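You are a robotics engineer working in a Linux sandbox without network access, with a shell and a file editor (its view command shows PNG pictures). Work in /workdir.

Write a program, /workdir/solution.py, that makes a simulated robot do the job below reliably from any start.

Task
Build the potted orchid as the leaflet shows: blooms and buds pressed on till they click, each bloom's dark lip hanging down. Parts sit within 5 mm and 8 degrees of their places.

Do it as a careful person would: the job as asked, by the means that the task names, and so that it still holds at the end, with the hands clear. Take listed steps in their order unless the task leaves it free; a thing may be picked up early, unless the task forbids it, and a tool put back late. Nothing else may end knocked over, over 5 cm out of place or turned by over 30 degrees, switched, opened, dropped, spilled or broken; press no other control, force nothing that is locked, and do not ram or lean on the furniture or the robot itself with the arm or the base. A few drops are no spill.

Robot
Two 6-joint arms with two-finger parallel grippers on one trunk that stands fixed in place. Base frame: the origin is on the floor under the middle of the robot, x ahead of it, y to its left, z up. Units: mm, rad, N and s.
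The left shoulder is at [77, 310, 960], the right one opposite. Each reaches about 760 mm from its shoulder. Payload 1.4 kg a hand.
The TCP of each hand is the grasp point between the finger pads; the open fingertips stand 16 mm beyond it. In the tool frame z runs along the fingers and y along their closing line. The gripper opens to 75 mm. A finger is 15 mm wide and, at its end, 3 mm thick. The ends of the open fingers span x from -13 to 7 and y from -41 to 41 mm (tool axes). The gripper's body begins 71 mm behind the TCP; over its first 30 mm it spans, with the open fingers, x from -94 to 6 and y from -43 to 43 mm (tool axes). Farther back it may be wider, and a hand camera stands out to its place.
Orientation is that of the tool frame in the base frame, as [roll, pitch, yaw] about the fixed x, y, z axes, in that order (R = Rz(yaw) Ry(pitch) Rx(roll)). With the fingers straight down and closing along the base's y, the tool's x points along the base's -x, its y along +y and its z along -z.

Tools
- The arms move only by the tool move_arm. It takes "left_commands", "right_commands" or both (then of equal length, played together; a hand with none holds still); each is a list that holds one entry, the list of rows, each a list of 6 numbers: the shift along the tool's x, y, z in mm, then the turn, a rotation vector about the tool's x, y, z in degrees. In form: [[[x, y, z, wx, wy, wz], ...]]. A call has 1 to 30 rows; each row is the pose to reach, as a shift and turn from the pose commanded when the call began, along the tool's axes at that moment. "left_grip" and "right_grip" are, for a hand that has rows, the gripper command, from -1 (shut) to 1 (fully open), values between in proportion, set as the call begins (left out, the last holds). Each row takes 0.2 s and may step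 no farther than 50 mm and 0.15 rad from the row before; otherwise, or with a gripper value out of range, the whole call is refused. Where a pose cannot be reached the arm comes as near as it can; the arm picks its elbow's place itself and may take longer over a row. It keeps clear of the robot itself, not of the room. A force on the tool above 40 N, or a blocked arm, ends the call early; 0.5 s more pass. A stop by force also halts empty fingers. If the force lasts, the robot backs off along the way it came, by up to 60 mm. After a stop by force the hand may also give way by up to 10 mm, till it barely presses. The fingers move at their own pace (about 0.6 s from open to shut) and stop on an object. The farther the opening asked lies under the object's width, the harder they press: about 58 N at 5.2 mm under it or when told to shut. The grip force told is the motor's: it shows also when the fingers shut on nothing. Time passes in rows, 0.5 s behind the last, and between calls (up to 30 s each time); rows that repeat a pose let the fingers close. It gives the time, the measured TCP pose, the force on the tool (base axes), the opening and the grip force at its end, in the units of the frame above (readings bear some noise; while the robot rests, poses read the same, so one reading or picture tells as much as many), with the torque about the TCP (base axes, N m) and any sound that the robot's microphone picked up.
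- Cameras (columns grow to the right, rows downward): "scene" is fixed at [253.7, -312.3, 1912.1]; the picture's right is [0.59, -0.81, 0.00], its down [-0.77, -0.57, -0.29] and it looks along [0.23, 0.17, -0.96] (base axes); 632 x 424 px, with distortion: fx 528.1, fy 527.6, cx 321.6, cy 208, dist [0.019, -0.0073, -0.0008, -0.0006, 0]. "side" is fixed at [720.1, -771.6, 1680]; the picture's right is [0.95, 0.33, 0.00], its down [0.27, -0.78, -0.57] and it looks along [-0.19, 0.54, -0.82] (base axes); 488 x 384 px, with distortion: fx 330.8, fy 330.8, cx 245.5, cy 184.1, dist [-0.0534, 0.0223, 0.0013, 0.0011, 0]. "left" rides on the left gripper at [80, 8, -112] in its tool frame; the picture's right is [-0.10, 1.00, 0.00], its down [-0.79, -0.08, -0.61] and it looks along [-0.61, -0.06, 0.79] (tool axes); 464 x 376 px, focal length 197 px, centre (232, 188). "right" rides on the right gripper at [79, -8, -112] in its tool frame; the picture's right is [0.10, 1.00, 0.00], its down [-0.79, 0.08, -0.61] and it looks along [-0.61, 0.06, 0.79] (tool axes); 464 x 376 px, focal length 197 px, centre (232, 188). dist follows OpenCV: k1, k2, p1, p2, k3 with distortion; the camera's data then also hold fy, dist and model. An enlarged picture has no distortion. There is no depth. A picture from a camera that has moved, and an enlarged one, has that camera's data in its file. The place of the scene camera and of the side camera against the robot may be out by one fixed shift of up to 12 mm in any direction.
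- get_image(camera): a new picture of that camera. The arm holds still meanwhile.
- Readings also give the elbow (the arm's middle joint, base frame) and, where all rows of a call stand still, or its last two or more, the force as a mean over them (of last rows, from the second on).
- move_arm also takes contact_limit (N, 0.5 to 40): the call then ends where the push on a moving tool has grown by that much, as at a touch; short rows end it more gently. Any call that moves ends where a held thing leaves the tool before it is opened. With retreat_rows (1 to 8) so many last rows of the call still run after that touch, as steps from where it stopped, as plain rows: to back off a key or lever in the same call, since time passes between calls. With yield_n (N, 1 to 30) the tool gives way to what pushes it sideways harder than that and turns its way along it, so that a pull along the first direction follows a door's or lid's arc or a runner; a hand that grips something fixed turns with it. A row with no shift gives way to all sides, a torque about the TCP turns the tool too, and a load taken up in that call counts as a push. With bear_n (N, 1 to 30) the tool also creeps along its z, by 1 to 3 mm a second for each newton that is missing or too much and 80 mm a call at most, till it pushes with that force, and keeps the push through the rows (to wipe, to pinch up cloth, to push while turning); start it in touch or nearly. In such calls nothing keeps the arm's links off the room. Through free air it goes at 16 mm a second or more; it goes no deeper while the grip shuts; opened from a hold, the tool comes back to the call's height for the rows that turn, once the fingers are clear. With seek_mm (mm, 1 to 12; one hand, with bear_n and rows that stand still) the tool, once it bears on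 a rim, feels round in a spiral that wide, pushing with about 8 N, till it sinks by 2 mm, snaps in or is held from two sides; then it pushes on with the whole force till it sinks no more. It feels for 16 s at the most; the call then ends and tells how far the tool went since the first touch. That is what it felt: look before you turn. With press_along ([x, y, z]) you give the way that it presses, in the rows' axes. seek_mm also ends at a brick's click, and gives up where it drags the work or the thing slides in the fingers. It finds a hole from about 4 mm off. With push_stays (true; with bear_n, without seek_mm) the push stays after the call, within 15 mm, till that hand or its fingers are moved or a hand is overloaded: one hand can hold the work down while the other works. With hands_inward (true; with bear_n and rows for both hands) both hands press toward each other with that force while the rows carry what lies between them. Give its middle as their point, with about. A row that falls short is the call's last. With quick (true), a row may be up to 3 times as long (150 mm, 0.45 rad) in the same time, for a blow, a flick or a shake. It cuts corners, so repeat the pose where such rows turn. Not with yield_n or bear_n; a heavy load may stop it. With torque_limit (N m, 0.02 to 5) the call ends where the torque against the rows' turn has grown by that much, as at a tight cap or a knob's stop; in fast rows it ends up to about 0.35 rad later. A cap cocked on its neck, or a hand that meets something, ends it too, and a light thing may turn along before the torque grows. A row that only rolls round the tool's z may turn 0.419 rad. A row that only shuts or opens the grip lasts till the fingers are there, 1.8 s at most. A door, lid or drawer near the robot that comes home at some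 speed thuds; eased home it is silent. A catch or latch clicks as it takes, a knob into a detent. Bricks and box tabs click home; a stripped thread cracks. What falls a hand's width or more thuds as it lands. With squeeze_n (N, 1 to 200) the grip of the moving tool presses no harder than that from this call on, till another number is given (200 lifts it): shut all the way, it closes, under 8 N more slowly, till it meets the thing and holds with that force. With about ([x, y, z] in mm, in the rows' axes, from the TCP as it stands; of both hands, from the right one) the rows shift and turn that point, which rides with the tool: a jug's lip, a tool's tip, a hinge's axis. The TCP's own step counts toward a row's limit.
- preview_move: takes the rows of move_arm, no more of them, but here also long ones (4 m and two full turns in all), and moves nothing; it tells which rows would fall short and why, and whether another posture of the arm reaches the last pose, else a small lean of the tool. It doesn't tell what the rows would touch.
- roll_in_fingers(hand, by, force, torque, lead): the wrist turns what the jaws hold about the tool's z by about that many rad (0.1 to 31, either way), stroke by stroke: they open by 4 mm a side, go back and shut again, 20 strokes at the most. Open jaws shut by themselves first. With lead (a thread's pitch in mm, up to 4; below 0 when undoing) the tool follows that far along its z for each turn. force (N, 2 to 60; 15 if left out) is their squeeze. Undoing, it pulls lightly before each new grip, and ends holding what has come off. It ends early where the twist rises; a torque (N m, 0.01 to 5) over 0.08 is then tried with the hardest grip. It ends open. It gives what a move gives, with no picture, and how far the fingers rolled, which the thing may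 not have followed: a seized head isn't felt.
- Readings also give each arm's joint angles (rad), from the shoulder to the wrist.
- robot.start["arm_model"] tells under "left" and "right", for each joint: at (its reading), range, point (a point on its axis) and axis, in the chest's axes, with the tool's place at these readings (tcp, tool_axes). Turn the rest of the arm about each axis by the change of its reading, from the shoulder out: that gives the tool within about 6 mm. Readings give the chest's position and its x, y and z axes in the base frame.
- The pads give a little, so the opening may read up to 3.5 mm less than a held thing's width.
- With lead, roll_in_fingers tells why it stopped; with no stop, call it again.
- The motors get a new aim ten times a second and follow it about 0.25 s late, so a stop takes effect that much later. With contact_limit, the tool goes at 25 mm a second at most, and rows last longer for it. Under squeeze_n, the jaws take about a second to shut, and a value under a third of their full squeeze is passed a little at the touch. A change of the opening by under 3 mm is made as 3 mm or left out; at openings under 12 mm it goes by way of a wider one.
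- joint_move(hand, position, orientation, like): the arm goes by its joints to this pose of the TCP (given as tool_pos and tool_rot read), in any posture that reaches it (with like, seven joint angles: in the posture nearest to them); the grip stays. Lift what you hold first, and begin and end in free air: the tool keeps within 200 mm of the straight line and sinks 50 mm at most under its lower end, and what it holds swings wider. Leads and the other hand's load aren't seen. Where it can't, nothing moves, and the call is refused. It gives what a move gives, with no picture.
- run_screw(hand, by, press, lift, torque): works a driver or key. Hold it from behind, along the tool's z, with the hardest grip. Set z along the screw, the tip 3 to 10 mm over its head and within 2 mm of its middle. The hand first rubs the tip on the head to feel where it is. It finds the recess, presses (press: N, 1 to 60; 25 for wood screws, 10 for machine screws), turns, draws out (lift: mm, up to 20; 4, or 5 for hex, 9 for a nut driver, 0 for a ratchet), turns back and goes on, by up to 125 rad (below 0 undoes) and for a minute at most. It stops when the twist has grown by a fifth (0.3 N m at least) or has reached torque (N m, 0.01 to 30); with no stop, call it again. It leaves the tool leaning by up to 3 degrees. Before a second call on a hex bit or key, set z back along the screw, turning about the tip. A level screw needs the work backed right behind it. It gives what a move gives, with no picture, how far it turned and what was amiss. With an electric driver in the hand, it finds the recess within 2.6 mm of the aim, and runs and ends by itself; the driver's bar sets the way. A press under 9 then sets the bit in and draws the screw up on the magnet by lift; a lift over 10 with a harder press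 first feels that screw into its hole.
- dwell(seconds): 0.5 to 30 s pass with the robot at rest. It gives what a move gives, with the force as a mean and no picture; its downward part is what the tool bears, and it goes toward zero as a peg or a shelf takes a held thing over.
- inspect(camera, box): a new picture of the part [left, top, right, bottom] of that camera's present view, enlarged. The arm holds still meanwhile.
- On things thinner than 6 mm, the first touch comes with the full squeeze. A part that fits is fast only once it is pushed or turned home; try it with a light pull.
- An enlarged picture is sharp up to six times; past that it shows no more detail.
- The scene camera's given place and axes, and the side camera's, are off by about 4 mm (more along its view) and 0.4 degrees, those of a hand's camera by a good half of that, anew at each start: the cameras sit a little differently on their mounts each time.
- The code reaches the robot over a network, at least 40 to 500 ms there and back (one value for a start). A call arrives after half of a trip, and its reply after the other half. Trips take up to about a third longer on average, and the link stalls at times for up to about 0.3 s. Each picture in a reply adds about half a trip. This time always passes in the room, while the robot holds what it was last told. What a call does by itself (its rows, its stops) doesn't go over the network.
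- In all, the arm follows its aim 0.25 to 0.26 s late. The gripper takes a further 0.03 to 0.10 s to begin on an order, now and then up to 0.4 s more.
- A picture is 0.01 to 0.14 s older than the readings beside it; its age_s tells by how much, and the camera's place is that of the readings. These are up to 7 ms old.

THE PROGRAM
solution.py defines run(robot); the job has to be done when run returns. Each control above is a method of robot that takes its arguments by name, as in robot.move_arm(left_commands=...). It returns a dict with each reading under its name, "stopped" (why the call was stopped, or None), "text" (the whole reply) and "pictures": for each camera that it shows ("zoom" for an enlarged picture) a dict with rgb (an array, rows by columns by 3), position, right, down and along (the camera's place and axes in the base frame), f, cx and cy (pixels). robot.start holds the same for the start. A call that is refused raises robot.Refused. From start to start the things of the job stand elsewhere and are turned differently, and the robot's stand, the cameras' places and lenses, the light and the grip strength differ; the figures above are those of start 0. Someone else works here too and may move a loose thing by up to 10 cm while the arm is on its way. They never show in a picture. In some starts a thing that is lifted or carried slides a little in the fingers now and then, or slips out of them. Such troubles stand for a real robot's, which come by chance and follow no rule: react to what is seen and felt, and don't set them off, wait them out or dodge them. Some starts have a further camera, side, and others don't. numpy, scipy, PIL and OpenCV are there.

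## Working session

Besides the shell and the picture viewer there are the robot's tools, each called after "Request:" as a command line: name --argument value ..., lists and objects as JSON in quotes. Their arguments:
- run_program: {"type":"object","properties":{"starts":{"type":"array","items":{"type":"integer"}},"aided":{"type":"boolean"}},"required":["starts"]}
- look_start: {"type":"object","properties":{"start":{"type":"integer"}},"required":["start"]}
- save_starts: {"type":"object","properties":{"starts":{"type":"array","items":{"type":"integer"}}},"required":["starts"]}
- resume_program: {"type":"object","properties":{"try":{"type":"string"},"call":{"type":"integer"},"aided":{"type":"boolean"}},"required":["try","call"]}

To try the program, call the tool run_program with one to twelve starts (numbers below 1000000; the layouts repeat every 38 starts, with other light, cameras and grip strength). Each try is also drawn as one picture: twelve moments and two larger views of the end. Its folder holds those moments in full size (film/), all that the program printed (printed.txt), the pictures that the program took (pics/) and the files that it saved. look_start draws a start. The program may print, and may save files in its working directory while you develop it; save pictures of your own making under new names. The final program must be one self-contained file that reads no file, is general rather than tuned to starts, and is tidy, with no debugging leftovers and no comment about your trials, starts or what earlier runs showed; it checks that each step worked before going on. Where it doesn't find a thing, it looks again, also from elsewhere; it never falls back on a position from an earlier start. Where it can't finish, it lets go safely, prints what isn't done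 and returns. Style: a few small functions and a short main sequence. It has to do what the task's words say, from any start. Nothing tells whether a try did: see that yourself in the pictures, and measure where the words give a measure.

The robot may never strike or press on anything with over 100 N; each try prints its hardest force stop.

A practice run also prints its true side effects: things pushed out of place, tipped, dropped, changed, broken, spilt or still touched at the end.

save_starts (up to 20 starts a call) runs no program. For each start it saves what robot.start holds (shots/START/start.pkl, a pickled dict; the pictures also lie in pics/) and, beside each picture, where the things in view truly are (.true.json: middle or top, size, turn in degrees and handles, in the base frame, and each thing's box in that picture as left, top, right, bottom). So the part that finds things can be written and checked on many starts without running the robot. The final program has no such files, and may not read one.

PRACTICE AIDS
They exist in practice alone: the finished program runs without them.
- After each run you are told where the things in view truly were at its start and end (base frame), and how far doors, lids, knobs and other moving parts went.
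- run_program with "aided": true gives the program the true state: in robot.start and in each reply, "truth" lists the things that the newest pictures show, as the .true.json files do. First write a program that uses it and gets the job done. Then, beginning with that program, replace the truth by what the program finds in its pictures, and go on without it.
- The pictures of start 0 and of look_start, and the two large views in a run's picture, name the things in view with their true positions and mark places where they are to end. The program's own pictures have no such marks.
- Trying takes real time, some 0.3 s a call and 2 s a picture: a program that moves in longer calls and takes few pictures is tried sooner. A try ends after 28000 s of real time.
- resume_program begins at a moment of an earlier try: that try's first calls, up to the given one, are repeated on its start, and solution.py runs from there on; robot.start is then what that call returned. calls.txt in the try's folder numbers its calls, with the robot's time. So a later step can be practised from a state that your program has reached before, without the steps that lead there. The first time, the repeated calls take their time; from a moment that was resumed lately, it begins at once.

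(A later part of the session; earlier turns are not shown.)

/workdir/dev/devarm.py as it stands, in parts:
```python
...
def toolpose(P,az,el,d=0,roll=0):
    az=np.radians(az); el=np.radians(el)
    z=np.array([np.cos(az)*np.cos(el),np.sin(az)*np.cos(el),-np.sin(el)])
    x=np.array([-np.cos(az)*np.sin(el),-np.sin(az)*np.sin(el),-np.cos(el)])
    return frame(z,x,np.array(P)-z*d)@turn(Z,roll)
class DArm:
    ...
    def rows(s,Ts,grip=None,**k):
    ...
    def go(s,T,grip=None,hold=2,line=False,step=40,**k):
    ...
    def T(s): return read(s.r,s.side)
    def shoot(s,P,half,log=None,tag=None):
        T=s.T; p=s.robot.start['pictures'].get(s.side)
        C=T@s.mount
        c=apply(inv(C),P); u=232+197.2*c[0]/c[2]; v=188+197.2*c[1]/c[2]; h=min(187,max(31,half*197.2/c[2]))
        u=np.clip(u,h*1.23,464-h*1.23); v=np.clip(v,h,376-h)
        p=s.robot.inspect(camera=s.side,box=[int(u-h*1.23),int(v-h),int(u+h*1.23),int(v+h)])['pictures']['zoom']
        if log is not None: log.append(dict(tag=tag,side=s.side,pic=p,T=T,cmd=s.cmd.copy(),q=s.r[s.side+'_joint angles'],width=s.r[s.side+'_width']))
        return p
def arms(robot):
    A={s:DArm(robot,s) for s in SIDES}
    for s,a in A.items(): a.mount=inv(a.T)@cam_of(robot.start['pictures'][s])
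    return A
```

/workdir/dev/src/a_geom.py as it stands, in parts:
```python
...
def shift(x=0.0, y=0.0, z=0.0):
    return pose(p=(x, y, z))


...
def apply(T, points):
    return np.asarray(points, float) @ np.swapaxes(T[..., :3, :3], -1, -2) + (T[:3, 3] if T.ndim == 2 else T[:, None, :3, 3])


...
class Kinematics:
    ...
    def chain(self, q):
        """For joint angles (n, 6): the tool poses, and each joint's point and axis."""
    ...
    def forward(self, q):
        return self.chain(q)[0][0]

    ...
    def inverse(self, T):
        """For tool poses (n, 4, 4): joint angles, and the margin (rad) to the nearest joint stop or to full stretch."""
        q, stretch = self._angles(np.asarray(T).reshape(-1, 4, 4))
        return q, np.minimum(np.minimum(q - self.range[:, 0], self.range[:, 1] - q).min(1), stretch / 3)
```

```bash
cd /workdir; cat dev/common.py dev/devarm.py dev/fitleaf.py dev/fitspike.py dev/fitbloom.py dev/armerr.py
```

```text
import glob,pickle,json,sys,time
for f in sorted(glob.glob('/workdir/dev/src/*.py')): exec(compile(open(f).read(),f,'exec'))
from PIL import Image
np.set_printoptions(precision=2,suppress=True,linewidth=200)
def loadpic(path):
    p=json.load(open(path[:-4]+'.json')); p['rgb']=np.array(Image.open(path).convert('RGB')); return p
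def draw(view,model,T,img=None,col=(255,255,0),up=1):
    if img is None: img=np.clip(view.rgb*170,0,255).astype(np.uint8).copy(); img=cv2.resize(img,None,fx=up,fy=up,interpolation=cv2.INTER_CUBIC)
    a,b,t,n,c=outline(view,model,T,3)
    if len(a):
      for p in view.project(apply(T,model.vertices[a]+(model.vertices[b]-model.vertices[a])*t[:,None])):
        x,y=np.round((p+.5)*up-.5).astype(int)
        if 0<=x<img.shape[1] and 0<=y<img.shape[0]: img[y,x]=col
    return img
def sheet(imgs,out,cols=4,scale=1):
    if scale!=1: imgs=[cv2.resize(i,None,fx=scale,fy=scale,interpolation=cv2.INTER_AREA) for i in imgs]
    h=max(i.shape[0] for i in imgs);w=max(i.shape[1] for i in imgs); rows=(len(imgs)+cols-1)//cols
    M=np.zeros((h*rows,w*cols,3),np.uint8)
    for k,i in enumerate(imgs): M[(k//cols)*h:(k//cols)*h+i.shape[0],(k%cols)*w:(k%cols)*w+i.shape[1]]=i
    Image.fromarray(M).save(out)
def label(img,t):
    cv2.putText(img,str(t),(3,14),cv2.FONT_HERSHEY_SIMPLEX,0.5,(255,255,0),1); return img
def greywhite(rgb):
    x=rgb.reshape(-1,3).astype(float); s=x.sum(1); k=(s>np.percentile(s,50))&((x.max(1)-x.min(1))<0.25*x.max(1))
    return np.median(x[k],0) if k.sum()>50 else np.full(3,130.)
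def bundle(make,params,obs,sig,rounds=(6,4,3,3),spreads=None,verbose=True):
    """obs: list of dict(views=[...],T=pose,spread=info,prior=pose). Refines shape params and the poses."""
    params=np.array(params,float); p0=params.copy(); n=len(params)
    for reach in rounds:
        m=make(params); dV=np.stack([(make(params+np.eye(n)[k]*1e-3).vertices-m.vertices)/1e-3 for k in range(n)],-1)
        H=np.diag(np.asarray(sig,float)**-2.0*np.ones(n)); g=H@(p0-params); R=[]
        for o in obs:
            o['T'],o['share'],_=fit(m,o['T'],o['views'],o['spread'],(reach,reach),o.get('prior'))
            T=o['T']; A=np.zeros((6+n,6+n)); A[:6,:6]=o['spread']; bb=np.zeros(6+n)
            if o.get('prior') is not None: bb[:6]=o['spread']@twist(inv(T)@o['prior'])
            for view in o['views']:
                a,b,t,normal,colour=outline(view,m,T,3.0)
                if len(a)<8: continue
                local=m.vertices[a]+(m.vertices[b]-m.vertices[a])*t[:,None]
                miss,clear=find_edges(view,view.project(apply(T,local)),normal,colour,reach)
                M=inv(view.camera)@T; c=apply(M,local)
                slope=(np.c_[normal,-np.sum(normal*c[:,:2],1)/c[:,2]]*(view.f/c[:,2:]))@M[:3,:3]
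                d=dV[a]+(dV[b]-dV[a])*t[:,None,None]
                Jm=np.c_[slope,np.cross(local,slope),np.einsum('nc,nck->nk',slope,d)]
                w=(clear>0.3)/(1+(miss/max(reach/2.5,1))**2)**2*0.25
                A+=Jm.T@(Jm*w[:,None]); bb+=Jm.T@(miss*w); R.append(np.abs(miss[clear>0.3]))
            S=A[6:,:6]@np.linalg.inv(A[:6,:6]); H+=A[6:,6:]-S@A[:6,6:]; g+=bb[6:]-S@bb[:6]
        params+=np.linalg.solve(H,g)
        if verbose: print('reach',reach,'median miss px',np.median(np.concatenate(R)).round(3),'share',np.mean([o['share'] for o in obs]).round(3))
    return params,np.sqrt(np.diag(np.linalg.inv(H)))
import pickle,time
np.set_printoptions(precision=3,suppress=True,linewidth=200)
def read(r,side): return pose(Rotation.from_euler('xyz',r[side+'_tool_rot']).as_matrix(),r[side+'_tool_pos'])
def cam_of(p): return pose(np.c_[p['right'],p['down'],p['along']],p['position'])
def toolpose(P,az,el,d=0,roll=0):
    az=np.radians(az); el=np.radians(el)
    z=np.array([np.cos(az)*np.cos(el),np.sin(az)*np.cos(el),-np.sin(el)])
    x=np.array([-np.cos(az)*np.sin(el),-np.sin(az)*np.sin(el),-np.cos(el)])
    return frame(z,x,np.array(P)-z*d)@turn(Z,roll)
class DArm:
    def __init__(s,robot,side,start=None):
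        s.robot=robot;s.side=side;s.r=robot.start;s.cmd=read(s.r,side); s.K=Kinematics(start or robot.start,side)
    def ok(s,T): return s.K.inverse(T)[1][0]>0.03
    def rows(s,Ts,grip=None,**k):
        for i in range(0,len(Ts),30):
            rows=[twist(inv(s.cmd)@T)*[1,1,1,*[180/np.pi]*3] for T in Ts[i:i+30]]
            k[s.side+'_commands']=[np.array(rows).tolist()]
            if grip is not None: k[s.side+'_grip']=grip
            s.r=s.robot.move_arm(**k); s.cmd=Ts[i:i+30][-1].copy()
            if s.r['stopped']: print('STOP',s.r['stopped'])
            last=s.r['text'].split('\n')[-1]
            if not last.startswith('chest'): print('TXT',last)
        return s.r
    def go(s,T,grip=None,hold=2,line=False,step=40,**k):
        d,a=gap(s.cmd,T)
        if line:
            n=int(max(1,np.ceil(d/step),np.ceil(a/7))); v=twist(inv(s.cmd)@T)
            Ts=[s.cmd@untwist(v*i/n) for i in range(1,n+1)]
        else:
            q0=s.K.inverse(s.cmd)[0][0]; q1=s.K.inverse(T)[0][0]
            n=1
            while True:
                Ts=s.K.chain(np.linspace(q0,q1,n+1))[0]
                g=np.array([gap(Ts[i],Ts[i+1]) for i in range(n)]).max(0)
                if g[0]<step and g[1]<7.5: break
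                n+=1
            Ts=list(Ts[1:-1])+[T]
        return s.rows(Ts+[T]*hold,grip,**k)
    def over(s,T,z=930,**k):
        for U in (s.cmd.copy(),T.copy()):
            while U[2,3]<z:
                V=shift(z=10)@U
                if not s.ok(V): break
                U=V
            s.go(U,hold=0)
        return s.go(T,**k)
    @property
    def T(s): return read(s.r,s.side)
    def shoot(s,P,half,log=None,tag=None):
        T=s.T; p=s.robot.start['pictures'].get(s.side)
        C=T@s.mount
        c=apply(inv(C),P); u=232+197.2*c[0]/c[2]; v=188+197.2*c[1]/c[2]; h=min(187,max(31,half*197.2/c[2]))
        u=np.clip(u,h*1.23,464-h*1.23); v=np.clip(v,h,376-h)
        p=s.robot.inspect(camera=s.side,box=[int(u-h*1.23),int(v-h),int(u+h*1.23),int(v+h)])['pictures']['zoom']
        if log is not None: log.append(dict(tag=tag,side=s.side,pic=p,T=T,cmd=s.cmd.copy(),q=s.r[s.side+'_joint angles'],width=s.r[s.side+'_width']))
        return p
def arms(robot):
    A={s:DArm(robot,s) for s in SIDES}
    for s,a in A.items(): a.mount=inv(a.T)@cam_of(robot.start['pictures'][s])
    return A
exec(open('/workdir/dev/common.py').read())
from scipy.interpolate import PchipInterpolator
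log=sum([pickle.load(open(f'/workdir/runs/008_start{s}/log.pkl','rb')) for s in (2,1)],[])
S=np.array([0,.07,.15,.25,.35,.45,.55,.65,.74,.82,.89,.94,.98,1]); KN=np.array([0,.15,.35,.55,.74,.89,.98,1])
def make(p):
    tx,ty,th,ch,x0,L,z0,h1,h2,h3,e,th2=p[:12]; w=PchipInterpolator(KN,p[12:])(S)
    mid=np.c_[x0+L*S,0*S,z0+h1*S+h2*S**2+h3*S**3]; n=np.cross(unit(np.gradient(mid,S,axis=0)),Y)
    P=[(np.r_[box([-tx,tx],[-ty,ty],[2,th]),box([ch-tx,tx-ch],[ch-ty,ty-ch],[0])],'leaf')]
    for sg in (1,-1):
        edge=mid+sg*w[:,None]*Y+n*(e*w[:,None])
        for i in range(len(S)-1):
            P.append((np.r_[mid[i:i+2]+n[i:i+2]*th2,mid[i:i+2]-n[i:i+2]*th2,edge[i:i+2]+.3*n[i:i+2],edge[i:i+2]-.3*n[i:i+2]],'leaf'))
    return Model(P)
for kind,p0,size in (('long',[2.5,7,42,1,2,114,42,58,-62,0,0.1,1, 6,11,17,20,19,14,6,1],[118,40,57]),('short',[2.5,7,42,1,2,74,42,56,-60,0,0.1,1, 6,10,15,17,16,12,5,1],[78,34,56])):
    m=make(np.array(p0,float)); obs=[]
    for l in log:
        t=l['tag']
        if not t['name'].startswith(kind+' orchid leaf'): continue
        v=View(l['pic'],greywhite(l['pic']['rgb'])); best=None
        Rs=[turn(Z,t['yaw'])@turn(Y,t['tilt']*(1 if t['tilt']>2 else 0))] if t['tilt']<45 else [turn(Z,t['yaw']+k)@turn(X,sg*t['tilt']) for sg in (1,-1) for k in (-6,0,6)]
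        for R in Rs:
            T=shift(*t['centre'])@R@shift(*-m.middle)
            T1=slide(v,m,T,25 if l['side'] in SIDES else 12,(-5,0,5)); sp=leeway(T1,4,3,m.middle) if l['side'] in SIDES else leeway(T1,4,1,m.middle)
            T,sh,_=fit(m,T1,[v],sp,(20,12,8,6))
            if best is None or sh>best['share']: best=dict(views=[v],T=T,spread=sp,prior=T1,share=sh,l=l)
        obs.append(best)
    sig=[1,1,5,.5,3,3,5,30,30,30,.3,.5]+[4]*7+[1]
    p,sg=bundle(make,p0,obs,sig,(14,10,8,6,4))
    obs=[o for o in obs if o['share']>0.55]
    p,sg=bundle(make,p,obs,sig,(4,3,3))
    m=make(p); print(kind,len(obs),p.round(2).tolist(),'\n',sg,m.vertices.min(0),m.vertices.max(0),np.ptp(m.vertices,axis=0))
    sheet([label(draw(o['views'][0],m,o['T'])[:376,:520],round(o['share'],2)) for o in obs[::2]][:12],f'/workdir/pics/{kind}.png',4,0.9)
    for o in obs:
        if o['l']['side'] not in SIDES: print(o['l']['tag']['tilt'],o['T'][:3,3],o['T'][2,:3],round(o['share'],2))
exec(open('/workdir/dev/common.py').read())
log=sum([pickle.load(open(f'/workdir/runs/008_start{s}/log.pkl','rb')) for s in (2,1)],[])
COLOURS['stem']=lambda r,g,b:(g-np.maximum(0.9*r,b))/(g+0.05)*6-0.45-0*r
COLOURS['stem']=lambda r,g,b:np.minimum((g-b)/(g+0.05)*6-0.3,(g-r)/(g+0.05)*5+0.7)
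pts={'tall':('006',(632,0),[(1125,408),(1112,341)],[(1103,300),(1080,255),(1030,197),(990,170),(945,147),(895,135),(845,131),(800,138),(768,150)],[(1024,244),(1045,165),(956,189),(947,109),(877,163),(825,99),(766,151)]),
 'short':('007',(0,421),[(480,815),(410,787)],[(370,770),(335,742),(302,708),(272,668),(250,622),(236,575),(237,525),(250,490),(267,462)],[(323,679),(231,672),(279,602),(197,561),(277,526),(267,462)])}
from scipy.optimize import least_squares
def centre(p,n=17):
    y0,L,k0,k1,k2,a0=p[:6]; s=np.linspace(0,1,161); a=a0+k0*s+k1*s**2+k2*s**3; am=(a[1:]+a[:-1])/2
    return np.c_[np.r_[0,np.cumsum(np.sin(am))]*L/160,y0+np.r_[0,np.cumsum(np.cos(am))]*L/160,0*s]
def make(p):
    c=centre(p); r0,r1,tx,tz,ch,cl,rc,zc0,zc1,rp,zp,rt,lt,rs,zs=p[6:21]; pegs=p[21:].reshape(-1,3); P=[]
    P.append((np.r_[box([-tx,tx],[cl,p[0]],[-tz,tz]),box([ch-tx,tx-ch],[0],[ch-tz,tz-ch])],'stem'))
    d=np.gradient(c,axis=0); rings=[ring(c[i],d[i],r0+(r1-r0)*i/160) for i in range(0,161,8)]
    P+=[(np.r_[a,b],'stem') for a,b in zip(rings,rings[1:])]
    for i,(x,y,s) in enumerate(pegs):
        P.append((rod([x,y,zc0],[x,y,zc1],rc,14),'stem'))
        P.append((np.r_[rod([x,y,zc1],[x,y,zp-lt],rp),ring([x,y,zp],Z,rt)],'stem'))
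        if i<len(pegs)-1: P.append((rod([np.interp(s,np.linspace(0,p[1],161),c[:,k]) for k in range(3)],[x,y,zs],rs),'stem'))
    return Model(P)
for kind,(f,off,tang,stem,col) in pts.items():
    pic=loadpic(f'/workdir/runs/002_start0/pics/{f}_zoom.png'); v=View(pic,greywhite(pic['rgb']))
    g=lambda q,z:v.at_height(np.array(q)-off,z)
    t=g(tang,755); T=frame(Z,np.cross(t[1]-t[0],Z),t[0]); S=apply(inv(T),g(stem,755)); C=apply(inv(T),g(col,757)); y0=np.linalg.norm(t[1]-t[0])
    sg=np.sign(S[-1,0])
    r=least_squares(lambda q:np.r_[cKDTree(centre(np.r_[y0,q,0])).query(S)[0],(centre(np.r_[y0,q,0])[-1]-C[-1])[:2],q[2:]*1],[280,sg*1.5,0,0]).x
    c=centre(np.r_[y0,r,0]); ss=cKDTree(c).query(C)[1]*r[0]/160
    p0=np.r_[y0,r,0,3,3,5,3,1.2,3,4.5,-4,4,1.6,13,0.8,1.5,2,0,np.c_[C[:,:2],ss].ravel()]
    m=make(p0); obs=[dict(views=[v],T=T,spread=leeway(T,2,0.5),prior=T,l=dict(side='scene'))]
    tr={'tall':-41,'short':12}[kind]; off=inv(shift(*{'tall':(623,249,759),'short':(757,-422,759)}[kind])@turn(Z,tr))@T
    print('truth->model',off[:3,3],np.degrees(np.arctan2(off[1,0],off[0,0])))
    for l in log:
        t=l['tag']
        if not t['name'].startswith(kind+' flower'): continue
        v=View(l['pic'],greywhite(l['pic']['rgb']))
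        T1=shift(*t['centre'])@turn(Z,t['yaw'])@off
        T1=slide(v,m,T1,25 if l['side'] in SIDES else 12,(-6,-4,-2,0,2,4,6)); sp=leeway(T1,6,3,m.middle) if l['side'] in SIDES else leeway(T1,4,.5,m.middle)
        T,sh,_=fit(m,T1,[v],sp,(12,8,6))
        obs.append(dict(views=[v],T=T,spread=sp,prior=T1,share=sh,l=l))
    sig=np.r_[3,5,.3,.3,.3,.05,[1]*15,[3]*(len(p0)-21)]
    p,sg=bundle(make,p0,obs,sig,(8,6,4,4))
    obs=[o for o in obs if o['share']>0.5]
    p,sg=bundle(make,p,obs,sig,(4,3,3))
    m=make(p); print(kind,len(obs),p[:6].round(3).tolist(),dict(zip('r0,r1,tx,tz,ch,cl,rc,zc0,zc1,rp,zp,rt,lt,rs,zs'.split(','),p[6:21].round(2).tolist())),p[21:].reshape(-1,3).round(2).tolist(),np.ptp(m.vertices,axis=0))
    c=centre(p); print('tip',c[-1],'roots',[np.round(np.linalg.norm([np.interp(s,np.linspace(0,p[1],161),c[:,k]) for k in range(2)]-np.array([x,y])),1) for x,y,s in p[21:].reshape(-1,3)])
    o=[o for o in obs if o['l']['side'] in SIDES]
    sheet([label(draw(o['views'][0],m,o['T'])[:376,:520],round(o['share'],2)) for o in o[2:10]],f'/workdir/pics/{kind}.png',4,1)
    pickle.dump(p,open(f'/workdir/dev/spike_{kind}.pkl','wb'))
exec(open('/workdir/dev/common.py').read())
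log=sum([pickle.load(open(f'/workdir/runs/008_start{s}/log.pkl','rb')) for s in (2,1)],[])
def petal(phi,r0,r1,w,egg,tip,z0,z1,bow,cup,roll,side=0,n=20):
    a=np.arange(n)*2*np.pi/n; u=(1-np.cos(a))/2; c=2*u-1; v=np.sin(a)*(1+egg*c+tip*c*c)
    u=np.r_[u,.5]; v=np.r_[v,0]
    return apply(turn(Z,phi),np.c_[r0+(r1-r0)*u,side+w*v,z0+(z1-z0)*u+bow*4*u*(1-u)+cup*v*v+roll*v])
def make(p):
    q=p[:-3].reshape(5,12); P=[]
    mir=np.array([-1,1,1])
    for k,col,sym in ((0,'petal',1),(1,'petal',0),(2,'petal',1),(3,'lip',0),(4,'lobe',1)):
        r=q[k].copy()
        if not sym: r[0]=90 if k==1 else -90; r[10:]=0
        v=petal(*r); P.append((v,col))
        if sym: P.append((v*mir,col))
    P.append((ball([0,p[-3],p[-2]],p[-1]),'column'))
    return Model(P,{'petal':['lip','lobe','column'],'lip':['lobe','column'],'lobe':['column']})
p0=np.r_[10,0,21.5,11.5,.15,0,12,14,0,0,0,0, 90,0,22,7,0,-.2,11,11,0,0,0,0, -52,0,22,7,0,-.2,11,11,0,0,0,0, -90,2,14,4.5,0,0,13,17,0,0,0,0, -55,1,7.5,2.7,0,0,14,18,0,0,0,0, 1,16.8,2.2]
m=make(p0); obs=[]
for l in log:
    t=l['tag']
    if 'bloom' not in t['name']: continue
    v=View(l['pic'],greywhite(l['pic']['rgb'])); best=None
    for az in ([0] if t['tilt']<5 else range(0,360,45)):
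        T=shift(*t['centre'])@turn([np.cos(np.radians(az)),np.sin(np.radians(az)),0],t['tilt'])@turn(Z,t['yaw'])@shift(0,0,-9.5)
        T1=slide(v,m,T,22 if l['side'] in SIDES else 12); sp=leeway(T1,5,3 if t['tilt']<5 else 12,m.middle)
        T,sh,_=fit(m,T1,[v],sp,(16,10,6))
        if best is None or sh>best['share']: best=dict(views=[v],T=T,spread=sp,prior=T1,share=sh,l=l)
    obs.append(best)
sig=np.r_[np.tile([8,2,2,2,.2,.2,2,2,1,1,1,1],5),1,1,.5]
p,sg=bundle(make,p0,obs,sig,(12,10,8,6,6,4))
obs=[o for o in obs if o['share']>0.55]
for o in obs: o['prior']=o['T'] if o['l']['tag']['tilt'] else o['prior']
p,sg=bundle(make,p,obs,sig,(6,4,4,3,3))
m=make(p); print(len(obs),p[:-3].reshape(5,12).round(2).tolist(),p[-3:],m.vertices.min(0),m.vertices.max(0),np.ptp(m.vertices,axis=0))
print([(o['l']['tag']['tilt'],round(angle(o['T'][:3,2],Z)),o['T'][2,:2].round(2).tolist(),round(o['T'][2,3],1)) for o in obs if o['l']['side'] not in SIDES])
sheet([label(draw(o['views'][0],m,o['T'],col=(0,255,255))[30:346,70:390].copy(),round(o['share'],2)) for o in obs if o['l']['side'] in SIDES][2:14],'/workdir/pics/a.png',6,1)
pickle.dump(p,open('/workdir/dev/bloom.pkl','wb'))
# bud
ZS=np.array([0,.08,.2,.35,.5,.65,.8,.92,1])
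def makeb(p):
    rh,z0,z1=p[:3]
    return Model([(rod([0,0,0],[0,0,z0+1],rh,16),'bud'),(np.concatenate([ring([0,0,z0+(z1-z0)*s],Z,r,16) for s,r in zip(ZS,p[3:])]),'bud')])
p0=np.array([4.5,10,27,4,5,7,8,8,7,5.5,3,1.]); m=makeb(p0); obs=[]
for l in log:
    t=l['tag']
    if 'bud' not in t['name']: continue
    v=View(l['pic'],greywhite(l['pic']['rgb'])); best=None
    for az in range(0,360,20):
        T=shift(*t['centre'])@turn(Z,az)@turn(Y,80)@shift(0,0,-13.5)
        T1=slide(v,m,T,22 if l['side'] in SIDES else 12); sp=leeway(T1,5,(3,3,15),m.middle)
        T,sh,_=fit(m,T1,[v],sp,(16,10,6))
        if best is None or sh>best['share']: best=dict(views=[v],T=T,spread=sp,prior=T1,share=sh,l=l)
    obs.append(best)
p,sg=bundle(makeb,p0,obs,1.5,(10,8,6,4,3,3)); m=makeb(p); print(p.round(2).tolist())
sheet([label(draw(o['views'][0],m,o['T'],col=(255,0,255))[30:346,70:390].copy(),round(o['share'],2)) for o in obs if o['l']['side'] in SIDES][::2][:6],'/workdir/pics/b.png',6,1)
Image.fromarray(np.r_[np.array(Image.open('/workdir/pics/a.png')),np.array(Image.open('/workdir/pics/b.png'))]).save('/workdir/pics/a.png')
exec(open('/workdir/dev/common.py').read())
from scipy.optimize import least_squares
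D=pickle.load(open('/workdir/dev/armerr5.pkl','rb')); st=pickle.load(open('/workdir/shots/5/start.pkl','rb'))
for side in SIDES:
    K=Kinematics(st,side); d=[x for x in D if x[0]==side]
    Q=K.inverse(np.array([x[1] for x in d]))[0]; QC=K.inverse(np.array([x[3] for x in d]))[0]
    print(side,'mounts',np.array([(inv(x[1])@x[4])[:3,3] for x in d[:4]]))
    E=np.array([np.r_[(x[2]-x[1])[:3,3],np.degrees(x[1][:3,:3]@twist(inv(x[1])@x[2])[3:])] for x in d])
    print('raw mean',E.mean(0),'sd',E.std(0))
    Tq,P,A=K.chain(Q)
    # gravity torque per joint from point masses
    com=[(P[:,1]+P[:,2])/2,(P[:,2]+P[:,3])/2,P[:,4],apply(Tq,np.array([[-44,0,-110.]]))[:,0]]; mass=[1.5,1.0,0.5,0.8]; first=[1,2,3,5]
    G=np.zeros((len(d),6))
    for c,ms,fi in zip(com,mass,first):
        for j in range(fi+1): G[:,j]+=np.sum(np.cross(c-P[:,j],[0,0,-9.81e-3*ms])*A[:,j],1)
    def res(p,mode):
        dq=p[:6]+0*Q
        if 'g' in mode: dq=dq+G*p[18:24]
        if 'b' in mode: dq=dq+np.sign(QC-Q)*p[24:30]
        if 'c' in mode: dq=dq+np.sign(G)*p[30:36]
        T=untwist(p[12:18]*('w' in mode))@K.chain(Q+dq)[0]@untwist(p[6:12])
        r=np.array([twist(inv(t)@x[2]) for t,x in zip(T,d)])*[1,1,1,150,150,150]
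        return np.r_[r.ravel(),p*1e-2]
    for mode in ('','w','wg','wgb','wgbc'):
        s=least_squares(res,np.zeros(36),args=(mode,)); r=s.fun[:-36].reshape(-1,6)
        print(mode,'rms mm',r[:,:3].std(0),'deg',np.degrees(r[:,3:].std(0)/150))
        print('   off',np.degrees(s.x[:6]),'mount',s.x[6:9],np.degrees(s.x[9:12]),'world',s.x[12:15],np.degrees(s.x[15:18]))
        if mode=='wgbc': print('   g',np.degrees(s.x[18:24]),'b',np.degrees(s.x[24:30]),'c',np.degrees(s.x[30:36]))
```

View /workdir/start0/pics/000_scene.png

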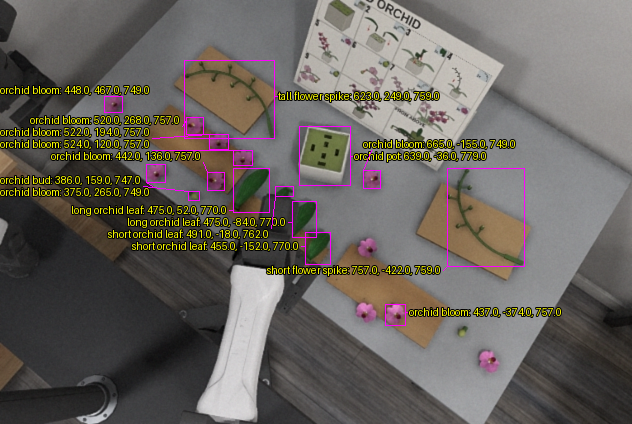

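```bash
cd /workdir; ls runs/002_start0/pics runs/003_start0/pics pics; cat dev/e5.py; cat dev/mont.py; python dev/mont.py pics/g.png 3 1 dev/004_zoom.png dev/006_zoom.png dev/009_zoom.png dev/012_zoom.png dev/016_zoom.png
```

```text
pics:
a.png
b.png
c.png
long.png
short.png
tall.png

runs/002_start0/pics:
000_left.json
000_left.png
000_right.json
000_right.png
000_scene.json
000_scene.png
000_side.json
000_side.png
001_zoom.json
001_zoom.png
002_zoom.json
002_zoom.png
003_zoom.json
003_zoom.png
004_zoom.json
004_zoom.png
005_zoom.json
005_zoom.png
006_zoom.json
006_zoom.png
007_zoom.json
007_zoom.png
008_zoom.json
008_zoom.png
009_zoom.json
009_zoom.png
010_zoom.json
010_zoom.png
011_zoom.json
011_zoom.png
013_zoom.json
013_zoom.png
014_zoom.json
014_zoom.png
015_zoom.json
015_zoom.png
016_zoom.json
016_zoom.png

runs/003_start0/pics:
000_left.json
000_left.png
000_right.json
000_right.png
000_scene.json
000_scene.png
000_side.json
000_side.png
005_right.json
005_right.png
006_zoom.json
006_zoom.png
def run(robot):
    A=arms(robot); L=[]
    a=A['right']; T0=toolpose([450,-200,950],10,30)
    r=robot.joint_move(hand='right',position=T0[:3,3].tolist(),orientation=Rotation.from_matrix(T0[:3,:3]).as_euler('xyz').tolist()); a.cmd=T0
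    qc=a.K.inverse(T0)[0][0]
    def step(tag,qc,hold=1):
        r=a.rows([a.K.forward(qc)]*hold); L.append((tag,qc.copy(),r['t'],a.K.inverse(a.T)[0][0],np.array(r['right_joint angles'])[[0,1,3,4,5,6]]))
    b=np.array([8,22,20,13,10,12])*1e-3
    for sg in (1,-1):
        qc=qc+sg*2*b; step('pre',qc,3)
        for i in range(50): qc=qc+sg*0.001; step('all',qc)
    for j in range(6):
        e=np.eye(6)[j]
        qc=qc+e*2*b; step('pre',qc,3)
        for i in range(25): qc=qc+e*0.001; step(f'j{j}',qc)
    pickle.dump(L,open('log.pkl','wb'))
import sys
from PIL import Image, ImageDraw
def mont(files,out,cols=2,scale=1.0,label=True):
    ims=[Image.open(f).convert('RGB') for f in files]
    ims=[i.resize((int(i.width*scale),int(i.height*scale)),Image.LANCZOS) for i in ims]
    w=max(i.width for i in ims);h=max(i.height for i in ims)
    rows=(len(ims)+cols-1)//cols
    M=Image.new('RGB',(w*cols,h*rows))
    for k,i in enumerate(ims):
        if label: ImageDraw.Draw(i).text((2,2),files[k].split('/')[-1][:-4],fill=(255,255,0))
        M.paste(i,((k%cols)*w,(k//cols)*h))
    M.save(out)
if __name__=='__main__':
    mont(sys.argv[4:],sys.argv[1],int(sys.argv[2]),float(sys.argv[3]))
```

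View /workdir/pics/g.png

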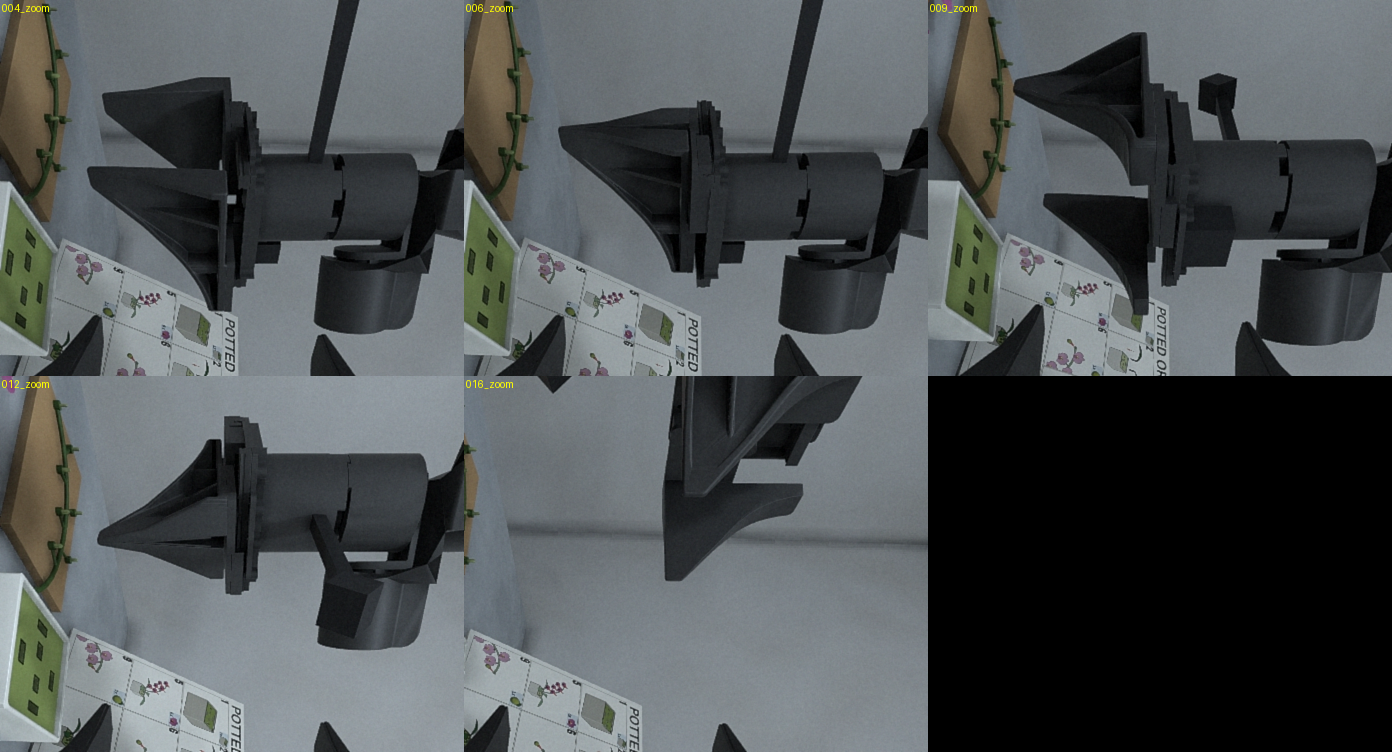

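```bash
cd /workdir; python dev/mont.py pics/g.png 2 1.2 runs/002_start0/pics/001_zoom.png runs/002_start0/pics/002_zoom.png runs/002_start0/pics/003_zoom.png runs/002_start0/pics/004_zoom.png; cat runs/009_start2/printed.txt | head -20; ls runs/009_start2; cat dev/tr2.py; python -c "
import json
d=json.load(open('/workdir/shots/2/pics/000_scene.true.json')); print(json.dumps(d)[:1500])"
```

```text
calls.txt
film
film.png
log.pkl
pics
printed.txt
solution.py
import json,sys,pickle,collections
A=collections.defaultdict(list)
for s in range(20):
    st=pickle.load(open(f'/workdir/shots/{s}/start.pkl','rb'))
    T={}
    for c in ['scene','side','left','right']:
        try: d=json.load(open(f'/workdir/shots/{s}/pics/000_{c}.true.json'))
        except: continue
        for t in d['things']: T[(t['name'],tuple(t['centre']))]=t
    print(s,[k for k in st['pictures']], st['pictures']['scene']['position'].round(),st['pictures']['scene']['f'], st['pictures']['left']['f'], st['pictures']['left']['rgb'].shape,'L',st['left_tool_pos'],'R',st['right_tool_pos'])
    for k,t in T.items():
        A[(t['name'],t['tilt'],t['centre'][2])].append((s,int(t['centre'][0]),int(t['centre'][1]),int(t['yaw'])))
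for k in sorted(A):
    print(k,len(A[k]),A[k][:20] if 'pot' in k[0] or 'spike' in k[0] else A[k][:8])
{"time_s": 0.0, "things": [{"name": "orchid pot", "centre": [480.0, -4.0, 779.0], "size": [101.0, 101.0, 79.0], "yaw": 84.0, "tilt": 0, "foot_top_z": [740.0, 819.0], "box": [284, 146, 326, 205]}, {"name": "long orchid leaf", "centre": [379.0, -69.0, 755.0], "size": [118.0, 40.0, 57.0], "yaw": -109.0, "tilt": 79, "foot_top_z": [727.0, 783.0], "box": [345, 181, 373, 187]}, {"name": "long orchid leaf", "centre": [378.0, 88.0, 770.0], "size": [118.0, 40.0, 57.0], "yaw": -1.0, "tilt": 3, "foot_top_z": [739.0, 801.0], "box": [291, 209, 307, 233]}, {"name": "short orchid leaf", "centre": [356.0, 20.0, 770.0], "size": [78.0, 34.0, 56.0], "yaw": -1.0, "tilt": 3, "foot_top_z": [740.0, 800.0]}, {"name": "short orchid leaf", "centre": [289.0, -121.0, 762.0], "size": [78.0, 34.0, 56.0], "yaw": 4.0, "tilt": 10, "foot_top_z": [727.0, 796.0], "box": [379, 194, 404, 221]}, {"name": "tall flower spike", "centre": [622.0, 333.0, 759.0], "size": [186.0, 241.0, 17.0], "yaw": -36.0, "tilt": 0, "foot_top_z": [751.0, 768.0], "box": [125, 178, 221, 252]}, {"name": "short flower spike", "centre": [503.0, -347.0, 759.0], "size": [168.0, 210.0, 17.0], "yaw": -105.0, "tilt": 0, "foot_top_z": [751.0, 768.0], "box": [374, 62, 418, 94]}, {"name": "orchid bloom", "centre": [291.0, 170.0, 749.0], "size": [44.0, 42.0, 19.0], "yaw": 78.0, "tilt": 0, "foot_top_z": [740.0, 759.0], "box": [294, 267, 309, 283]}, {"name": "orchid bloom", "centre": [410.0, 182.0, 757.0], "size": [44.0, 42.0, 19.0], "yaw": -57.0, "til
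```

View /workdir/pics/g.png

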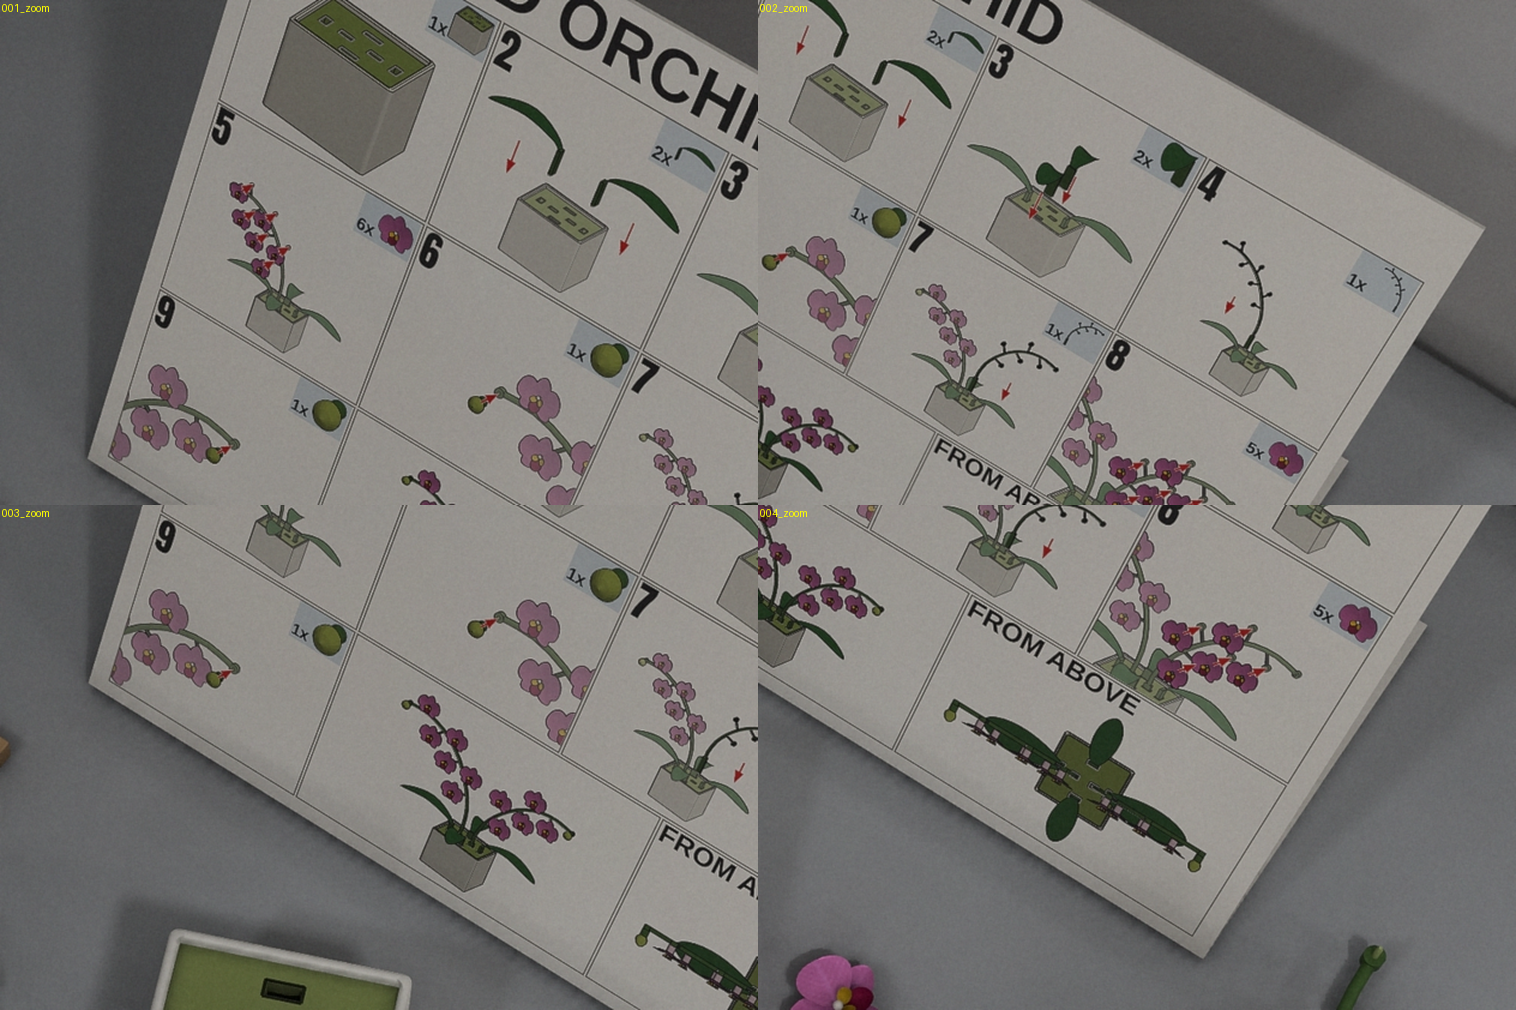

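```bash
cd /workdir; cat runs/003_start0/pics/005_right.json; cat runs/003_start0/pics/006_zoom.json; python - <<'E'
import pickle,numpy as np
st=pickle.load(open('shots/2/start.pkl','rb'))
for k,v in st.items():
    if k not in('pictures','text'): print(k,v)
print({k:v for k,v in st['pictures']['left'].items() if k!='rgb'})
L=pickle.load(open('runs/009_start2/log.pkl','rb'))
np.set_printoptions(precision=1,suppress=True,linewidth=200)
for l in L[:30]: print(l[0],round(l[2],2),(l[3]-L[0][3])*1e3,(l[4]-L[0][4])*1e3)
E
head -5 runs/009_start2/calls.txt
```

```text
{"position": [213.2, -167.1, 1116.7], "right": [-0.104, 0.9945, 0.0101], "down": [0.787, 0.0761, 0.6124], "along": [0.6082, 0.0716, -0.7905], "f": 197.2, "cx": 232.0, "cy": 188.0, "age_s": 0.119}{"position": [213.2, -167.1, 1116.7], "right": [-0.104, 0.9945, 0.0101], "down": [0.7869, 0.0761, 0.6125], "along": [0.6083, 0.0716, -0.7904], "f": 915.0, "cx": 241.3, "cy": 317.9, "age_s": 0.113}stopped None
t 0.0
left_tool_pos [252.5, 99.7, 1030.0]
left_tool_rot [-3.129, -0.001, 3.131]
left_contact_force [-0.1, 0.3, 0.0]
left_torque [-0.03, 0.0, -0.02]
left_width 75.1
left_grasp_force 0.1
left_joint angles [0.698, 0.157, 0.0, 1.457, 1.522, 1.56, 0.688]
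left_elbow [107.0, 261.1, 1221.0]
right_tool_pos [303.3, -136.3, 987.5]
right_tool_rot [3.129, 0.002, -3.131]
right_contact_force [0.4, 0.3, -0.2]
right_torque [-0.01, -0.01, 0.02]
right_width 75.1
right_grasp_force 0.0
right_joint angles [0.515, 0.218, 0.0, 1.553, 1.363, 1.56, 0.504]
right_elbow [126.9, -262.0, 1218.1]
chest position [-0.1, -0.0, 960.1]
chest axes [[1.0, -0.0002, 0.0], [0.0002, 1.0, 0.0], [0.0, 0.0, 1.0]]
arm_model {'left': {'at': [0.69796, 0.15673, 0.0, 1.4577, 1.52123, 1.56032, 0.68749], 'range': [[-2.58309, 3.01942], [-1.53589, 2.05949], [0.0, 0.0], [0.03491, 3.05433], [-1.53589, 1.53589], [0.03491, 3.10669], [-2.05949, 2.05949]], 'point': [[60.0, 300.0, -40.9], [75.3, 287.1, 0.0], [75.3, 287.1, 0.0], [106.9, 260.6, 260.8], [296.4, 101.7, 310.0], [327.0, 76.0, 236.3], [296.7, 101.0, 200.7]], 'axis': [[0.0, 0.0, -1.0], [0.6427, 0.7662, 0.0], [0.0, 0.0, 0.0], [0.6427, 0.7662, 0.0], [0.6427, 0.7662, 0.0], [0.7661, -0.6426, 0.006], [0.0022, 0.0119, 0.9999]], 'slides': [False, False, False, False, False, False, False], 'tcp': [252.4, 99.9, 69.8], 'tool_axes': [[-0.9999, 0.0106, 0.002], [0.0106, 0.9999, -0.0119], [-0.0022, -0.0119, -0.9999]]}, 'right': {'at': [0.51417, 0.21782, 0.0, 1.55352, 1.3631, 1.56067, 0.50405], 'range': [[-2.58309, 3.01942], [-1.53589, 2.05949], [0.0, 0.0], [0.03491, 3.05433], [-1.53589, 1.53589], [0.03491, 3.10669], [-2.05949, 2.05949]], 'point': [[60.0, -300.0, -40.9], [77.4, -290.1, 0.0], [77.4, -290.1, 0.0], [127.1, -262.1, 257.8], [346.5, -138.1, 267.7], [381.4, -118.5, 194.0], [347.0, -137.5, 158.4]], 'axis': [[0.0, 0.0, 1.0], [-0.4918, 0.8707, 0.0], [0.0, 0.0, 0.0], [-0.4918, 0.8707, 0.0], [-0.4918, 0.8707, 0.0], [-0.8707, -0.4918, -0.0071], [0.0012, 0.0122, -0.9999]], 'slides': [False, False, False, False, False, False, False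], 'tcp': [303.2, -136.3, 27.4], 'tool_axes': [[-1.0, -0.0101, -0.0014], [-0.0101, 0.9999, 0.0122], [0.0012, 0.0122, -0.9999]]}}
{'position': array([ 172. ,  109.4, 1141.3]), 'right': array([ 0.1079,  0.9941, -0.012 ]), 'down': array([ 0.7876, -0.0782,  0.6112]), 'along': array([ 0.6067, -0.0754, -0.7914]), 'f': 197.2, 'cx': 232.0, 'cy': 188.0, 'age_s': 0.106}
pre 2.5 [0. 0. 0. 0. 0. 0.] [0. 0. 0. 0. 0. 0.]
all 3.2 [ 0.5  0.3 -1.   2.8  1.1  1.1] [0. 0. 0. 0. 0. 1.]
all 4.0 [-0.7  0.3  1.8  2.8 -1.7 -0.5] [0. 0. 4. 0. 0. 1.]
all 4.8 [-0.3  3.6  4.1 -0.7 -0.6 -0. ] [0. 4. 4. 0. 2. 1.]
all 5.5 [-0.   3.2  4.5 -0.5  1.  -0.4] [0. 4. 4. 0. 2. 1.]
all 6.3 [3.7 5.1 3.8 0.5 5.1 1.4] [3. 6. 4. 0. 5. 1.]
all 7.1 [3.1 4.7 4.7 0.1 4.6 1.1] [3. 6. 4. 0. 7. 3.]
all 8.0 [4.9 4.6 7.1 2.  7.8 2.5] [3. 6. 7. 0. 9. 3.]
all 8.7 [ 4.3  5.1  9.6 -0.1  6.2  2.3] [ 5.  6. 11.  0.  9.  3.]
all 9.5 [ 7.3  6.5  9.4  1.2 12.4  4.3] [ 5.  7. 11.  0. 10.  3.]
all 10.4 [ 6.4  7.  11.7  1.1  9.9  2.8] [ 5.  9. 12.  0. 12.  5.]
all 11.1 [ 7.3  9.6 10.5  2.  12.5  3.6] [ 7. 11. 12.  0. 14.  5.]
all 11.9 [ 8.1 10.8  9.6  3.8 13.2  9.6] [ 7. 11. 12.  0. 14. 10.]
all 12.7 [ 7.4 11.  11.8  1.3 12.5  9.8] [ 8. 11. 12.  0. 14. 12.]
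all 13.7 [13.  11.7 12.8  2.  16.  12.8] [12. 13. 14.  1. 16. 14.]
all 14.4 [16.3 12.7 12.5  3.7 20.5 12.1] [17. 14. 14.  1. 23. 14.]
all 15.2 [15.9 13.  13.1  7.7 18.4 12.9] [17. 14. 14.  7. 23. 15.]
all 16.0 [16.6 12.8 14.3  7.9 20.6 14.8] [17. 14. 14.  8. 23. 15.]
all 16.7 [20.8 13.2 18.5  9.6 23.8 16.8] [21. 14. 19.  8. 24. 17.]
all 17.5 [21.4 13.4 19.8  8.2 24.3 17.2] [21. 14. 21.  8. 24. 19.]
all 18.3 [20.3 16.  20.6 12.7 22.7 17.4] [21. 18. 21. 10. 24. 19.]
all 19.0 [21.5 16.6 20.9 14.1 24.6 17.8] [21. 18. 21. 14. 24. 19.]
all 19.8 [20.5 17.1 21.3 14.9 21.6 17.4] [21. 18. 23. 12. 24. 19.]
all 20.6 [21.7 22.8 24.7 13.  23.2 18.3] [21. 23. 25. 12. 24. 19.]
all 21.3 [21.8 23.6 25.5 12.4 23.2 18.5] [21. 25. 25. 12. 24. 21.]
all 22.1 [22.6 25.1 29.  15.6 23.1 19.9] [22. 25. 32. 12. 26. 21.]
all 23.0 [25.1 25.6 32.7 13.6 25.3 20.5] [24. 27. 33. 12. 26. 22.]
all 23.7 [25.9 32.5 31.6 13.9 26.1 22.4] [26. 32. 33. 12. 28. 24.]
all 24.5 [26.4 33.1 32.5 12.5 26.5 22.7] [26. 34. 33. 12. 28. 24.]
all 25.3 [32.  33.3 31.9 16.  36.  31. ] [31. 34. 33. 15. 35. 31.]
1 1.3 s joint_move
2 2.5 s move_arm
3 3.2 s move_arm
4 4.0 s move_arm
5 4.8 s move_arm
```

```bash
cd /workdir; cat > dev/e6.py <<'E'
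def run(robot):
    A=arms(robot); L=[]; log=[]
    rng=np.random.default_rng(0)
    a=A['right']; b=A['left']
    def jm(a,T):
        a.r=robot.joint_move(hand=a.side,position=T[:3,3].tolist(),orientation=Rotation.from_matrix(T[:3,:3]).as_euler('xyz').tolist()); a.cmd=T
    jm(b,toolpose([420,330,1150],0,-10))
    T0=toolpose([480,-150,1150],10,-10); jm(a,T0)
    for g in (1,0,-0.7,-1):
        for h in (a,b):
            h.rows([h.cmd]*4,grip=g); w=h.r[h.side+'_width']
            for sg in ((1,-1) if g>-0.5 else (0,)):
                h.shoot(apply(h.T,[0,sg*w/2,0]),22,log,('own',g,sg))
            log.append(dict(tag=('full',g),side=h.side,pic=robot.get_image(camera=h.side)['pictures'][h.side],T=h.T,width=w))
    # side views of the right gripper
    P=np.array([450,0,1120.])
    for g in (-1,1):
      for roll,az in ((0,10),(-90,10),(90,10),(0,50)):
        a.rows([a.cmd],grip=g)
        jm(a,toolpose(P,az,0,roll=roll)); a.rows([a.cmd]*3)
        jm(b,toolpose(P+[-30,90,70],-70,10)); b.rows([b.cmd]*3,grip=1)
        a.r=b.r
        b.shoot(apply(a.T,[-10,0,-20]),60,log,('side',g,roll,az)); log[-1]['other']=a.T; log[-1]['ow']=a.r['right_width']
    jm(b,toolpose([350,400,1100],0,30))
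    T0=toolpose([480,-150,960],0,0); jm(a,shift(z=100)@T0); a.go(T0)
    K=a.K; q0=K.inverse(T0)[0][0]; band=np.array([7,20,20,13,13,12])*1e-3
    def rec(tag,qd,qs):
        r=a.rows(list(K.chain(np.array(qs))[0])); L.append((tag,qd,np.array(r['right_joint angles'])[[0,1,3,4,5,6]],a.T,r['t']))
    s=np.sign(q0-K.inverse(T0@shift(z=-20))[0][0])
    for i in range(10):
        qd=q0+rng.normal(size=6)*0.003
        for tag,n in (('fast',1),('mid',3),('slow',8)):
            rec(tag,qd,[qd-s*3*band]*3+[qd-s*3*band+s*4*band*(k+1)/n for k in range(n)]+[qd+s*band]*3)
        rec('dither',qd,[qd+band*amp*(-1)**k for k,amp in enumerate(np.linspace(2.5,0.5,12))]+[qd]*2)
        rec('dither2',qd,[qd+band*amp*(-1)**k for k,amp in enumerate(np.linspace(1.8,0.6,13)) for _ in range(2)]+[qd]*2)
        Td=K.forward(qd)
        rec('line',qd,[K.inverse(Td@shift(z=z))[0][0]+s*band*(1 if k>2 else -1) for k,z in enumerate([-24,-24,-24,-20,-16,-12,-8,-4,0,0,0,0])])
    pickle.dump((L,log),open('log.pkl','wb'))
E
cat dev/src/a_geom.py dev/devarm.py dev/e6.py > solution.py
```

```text
(no output)
```

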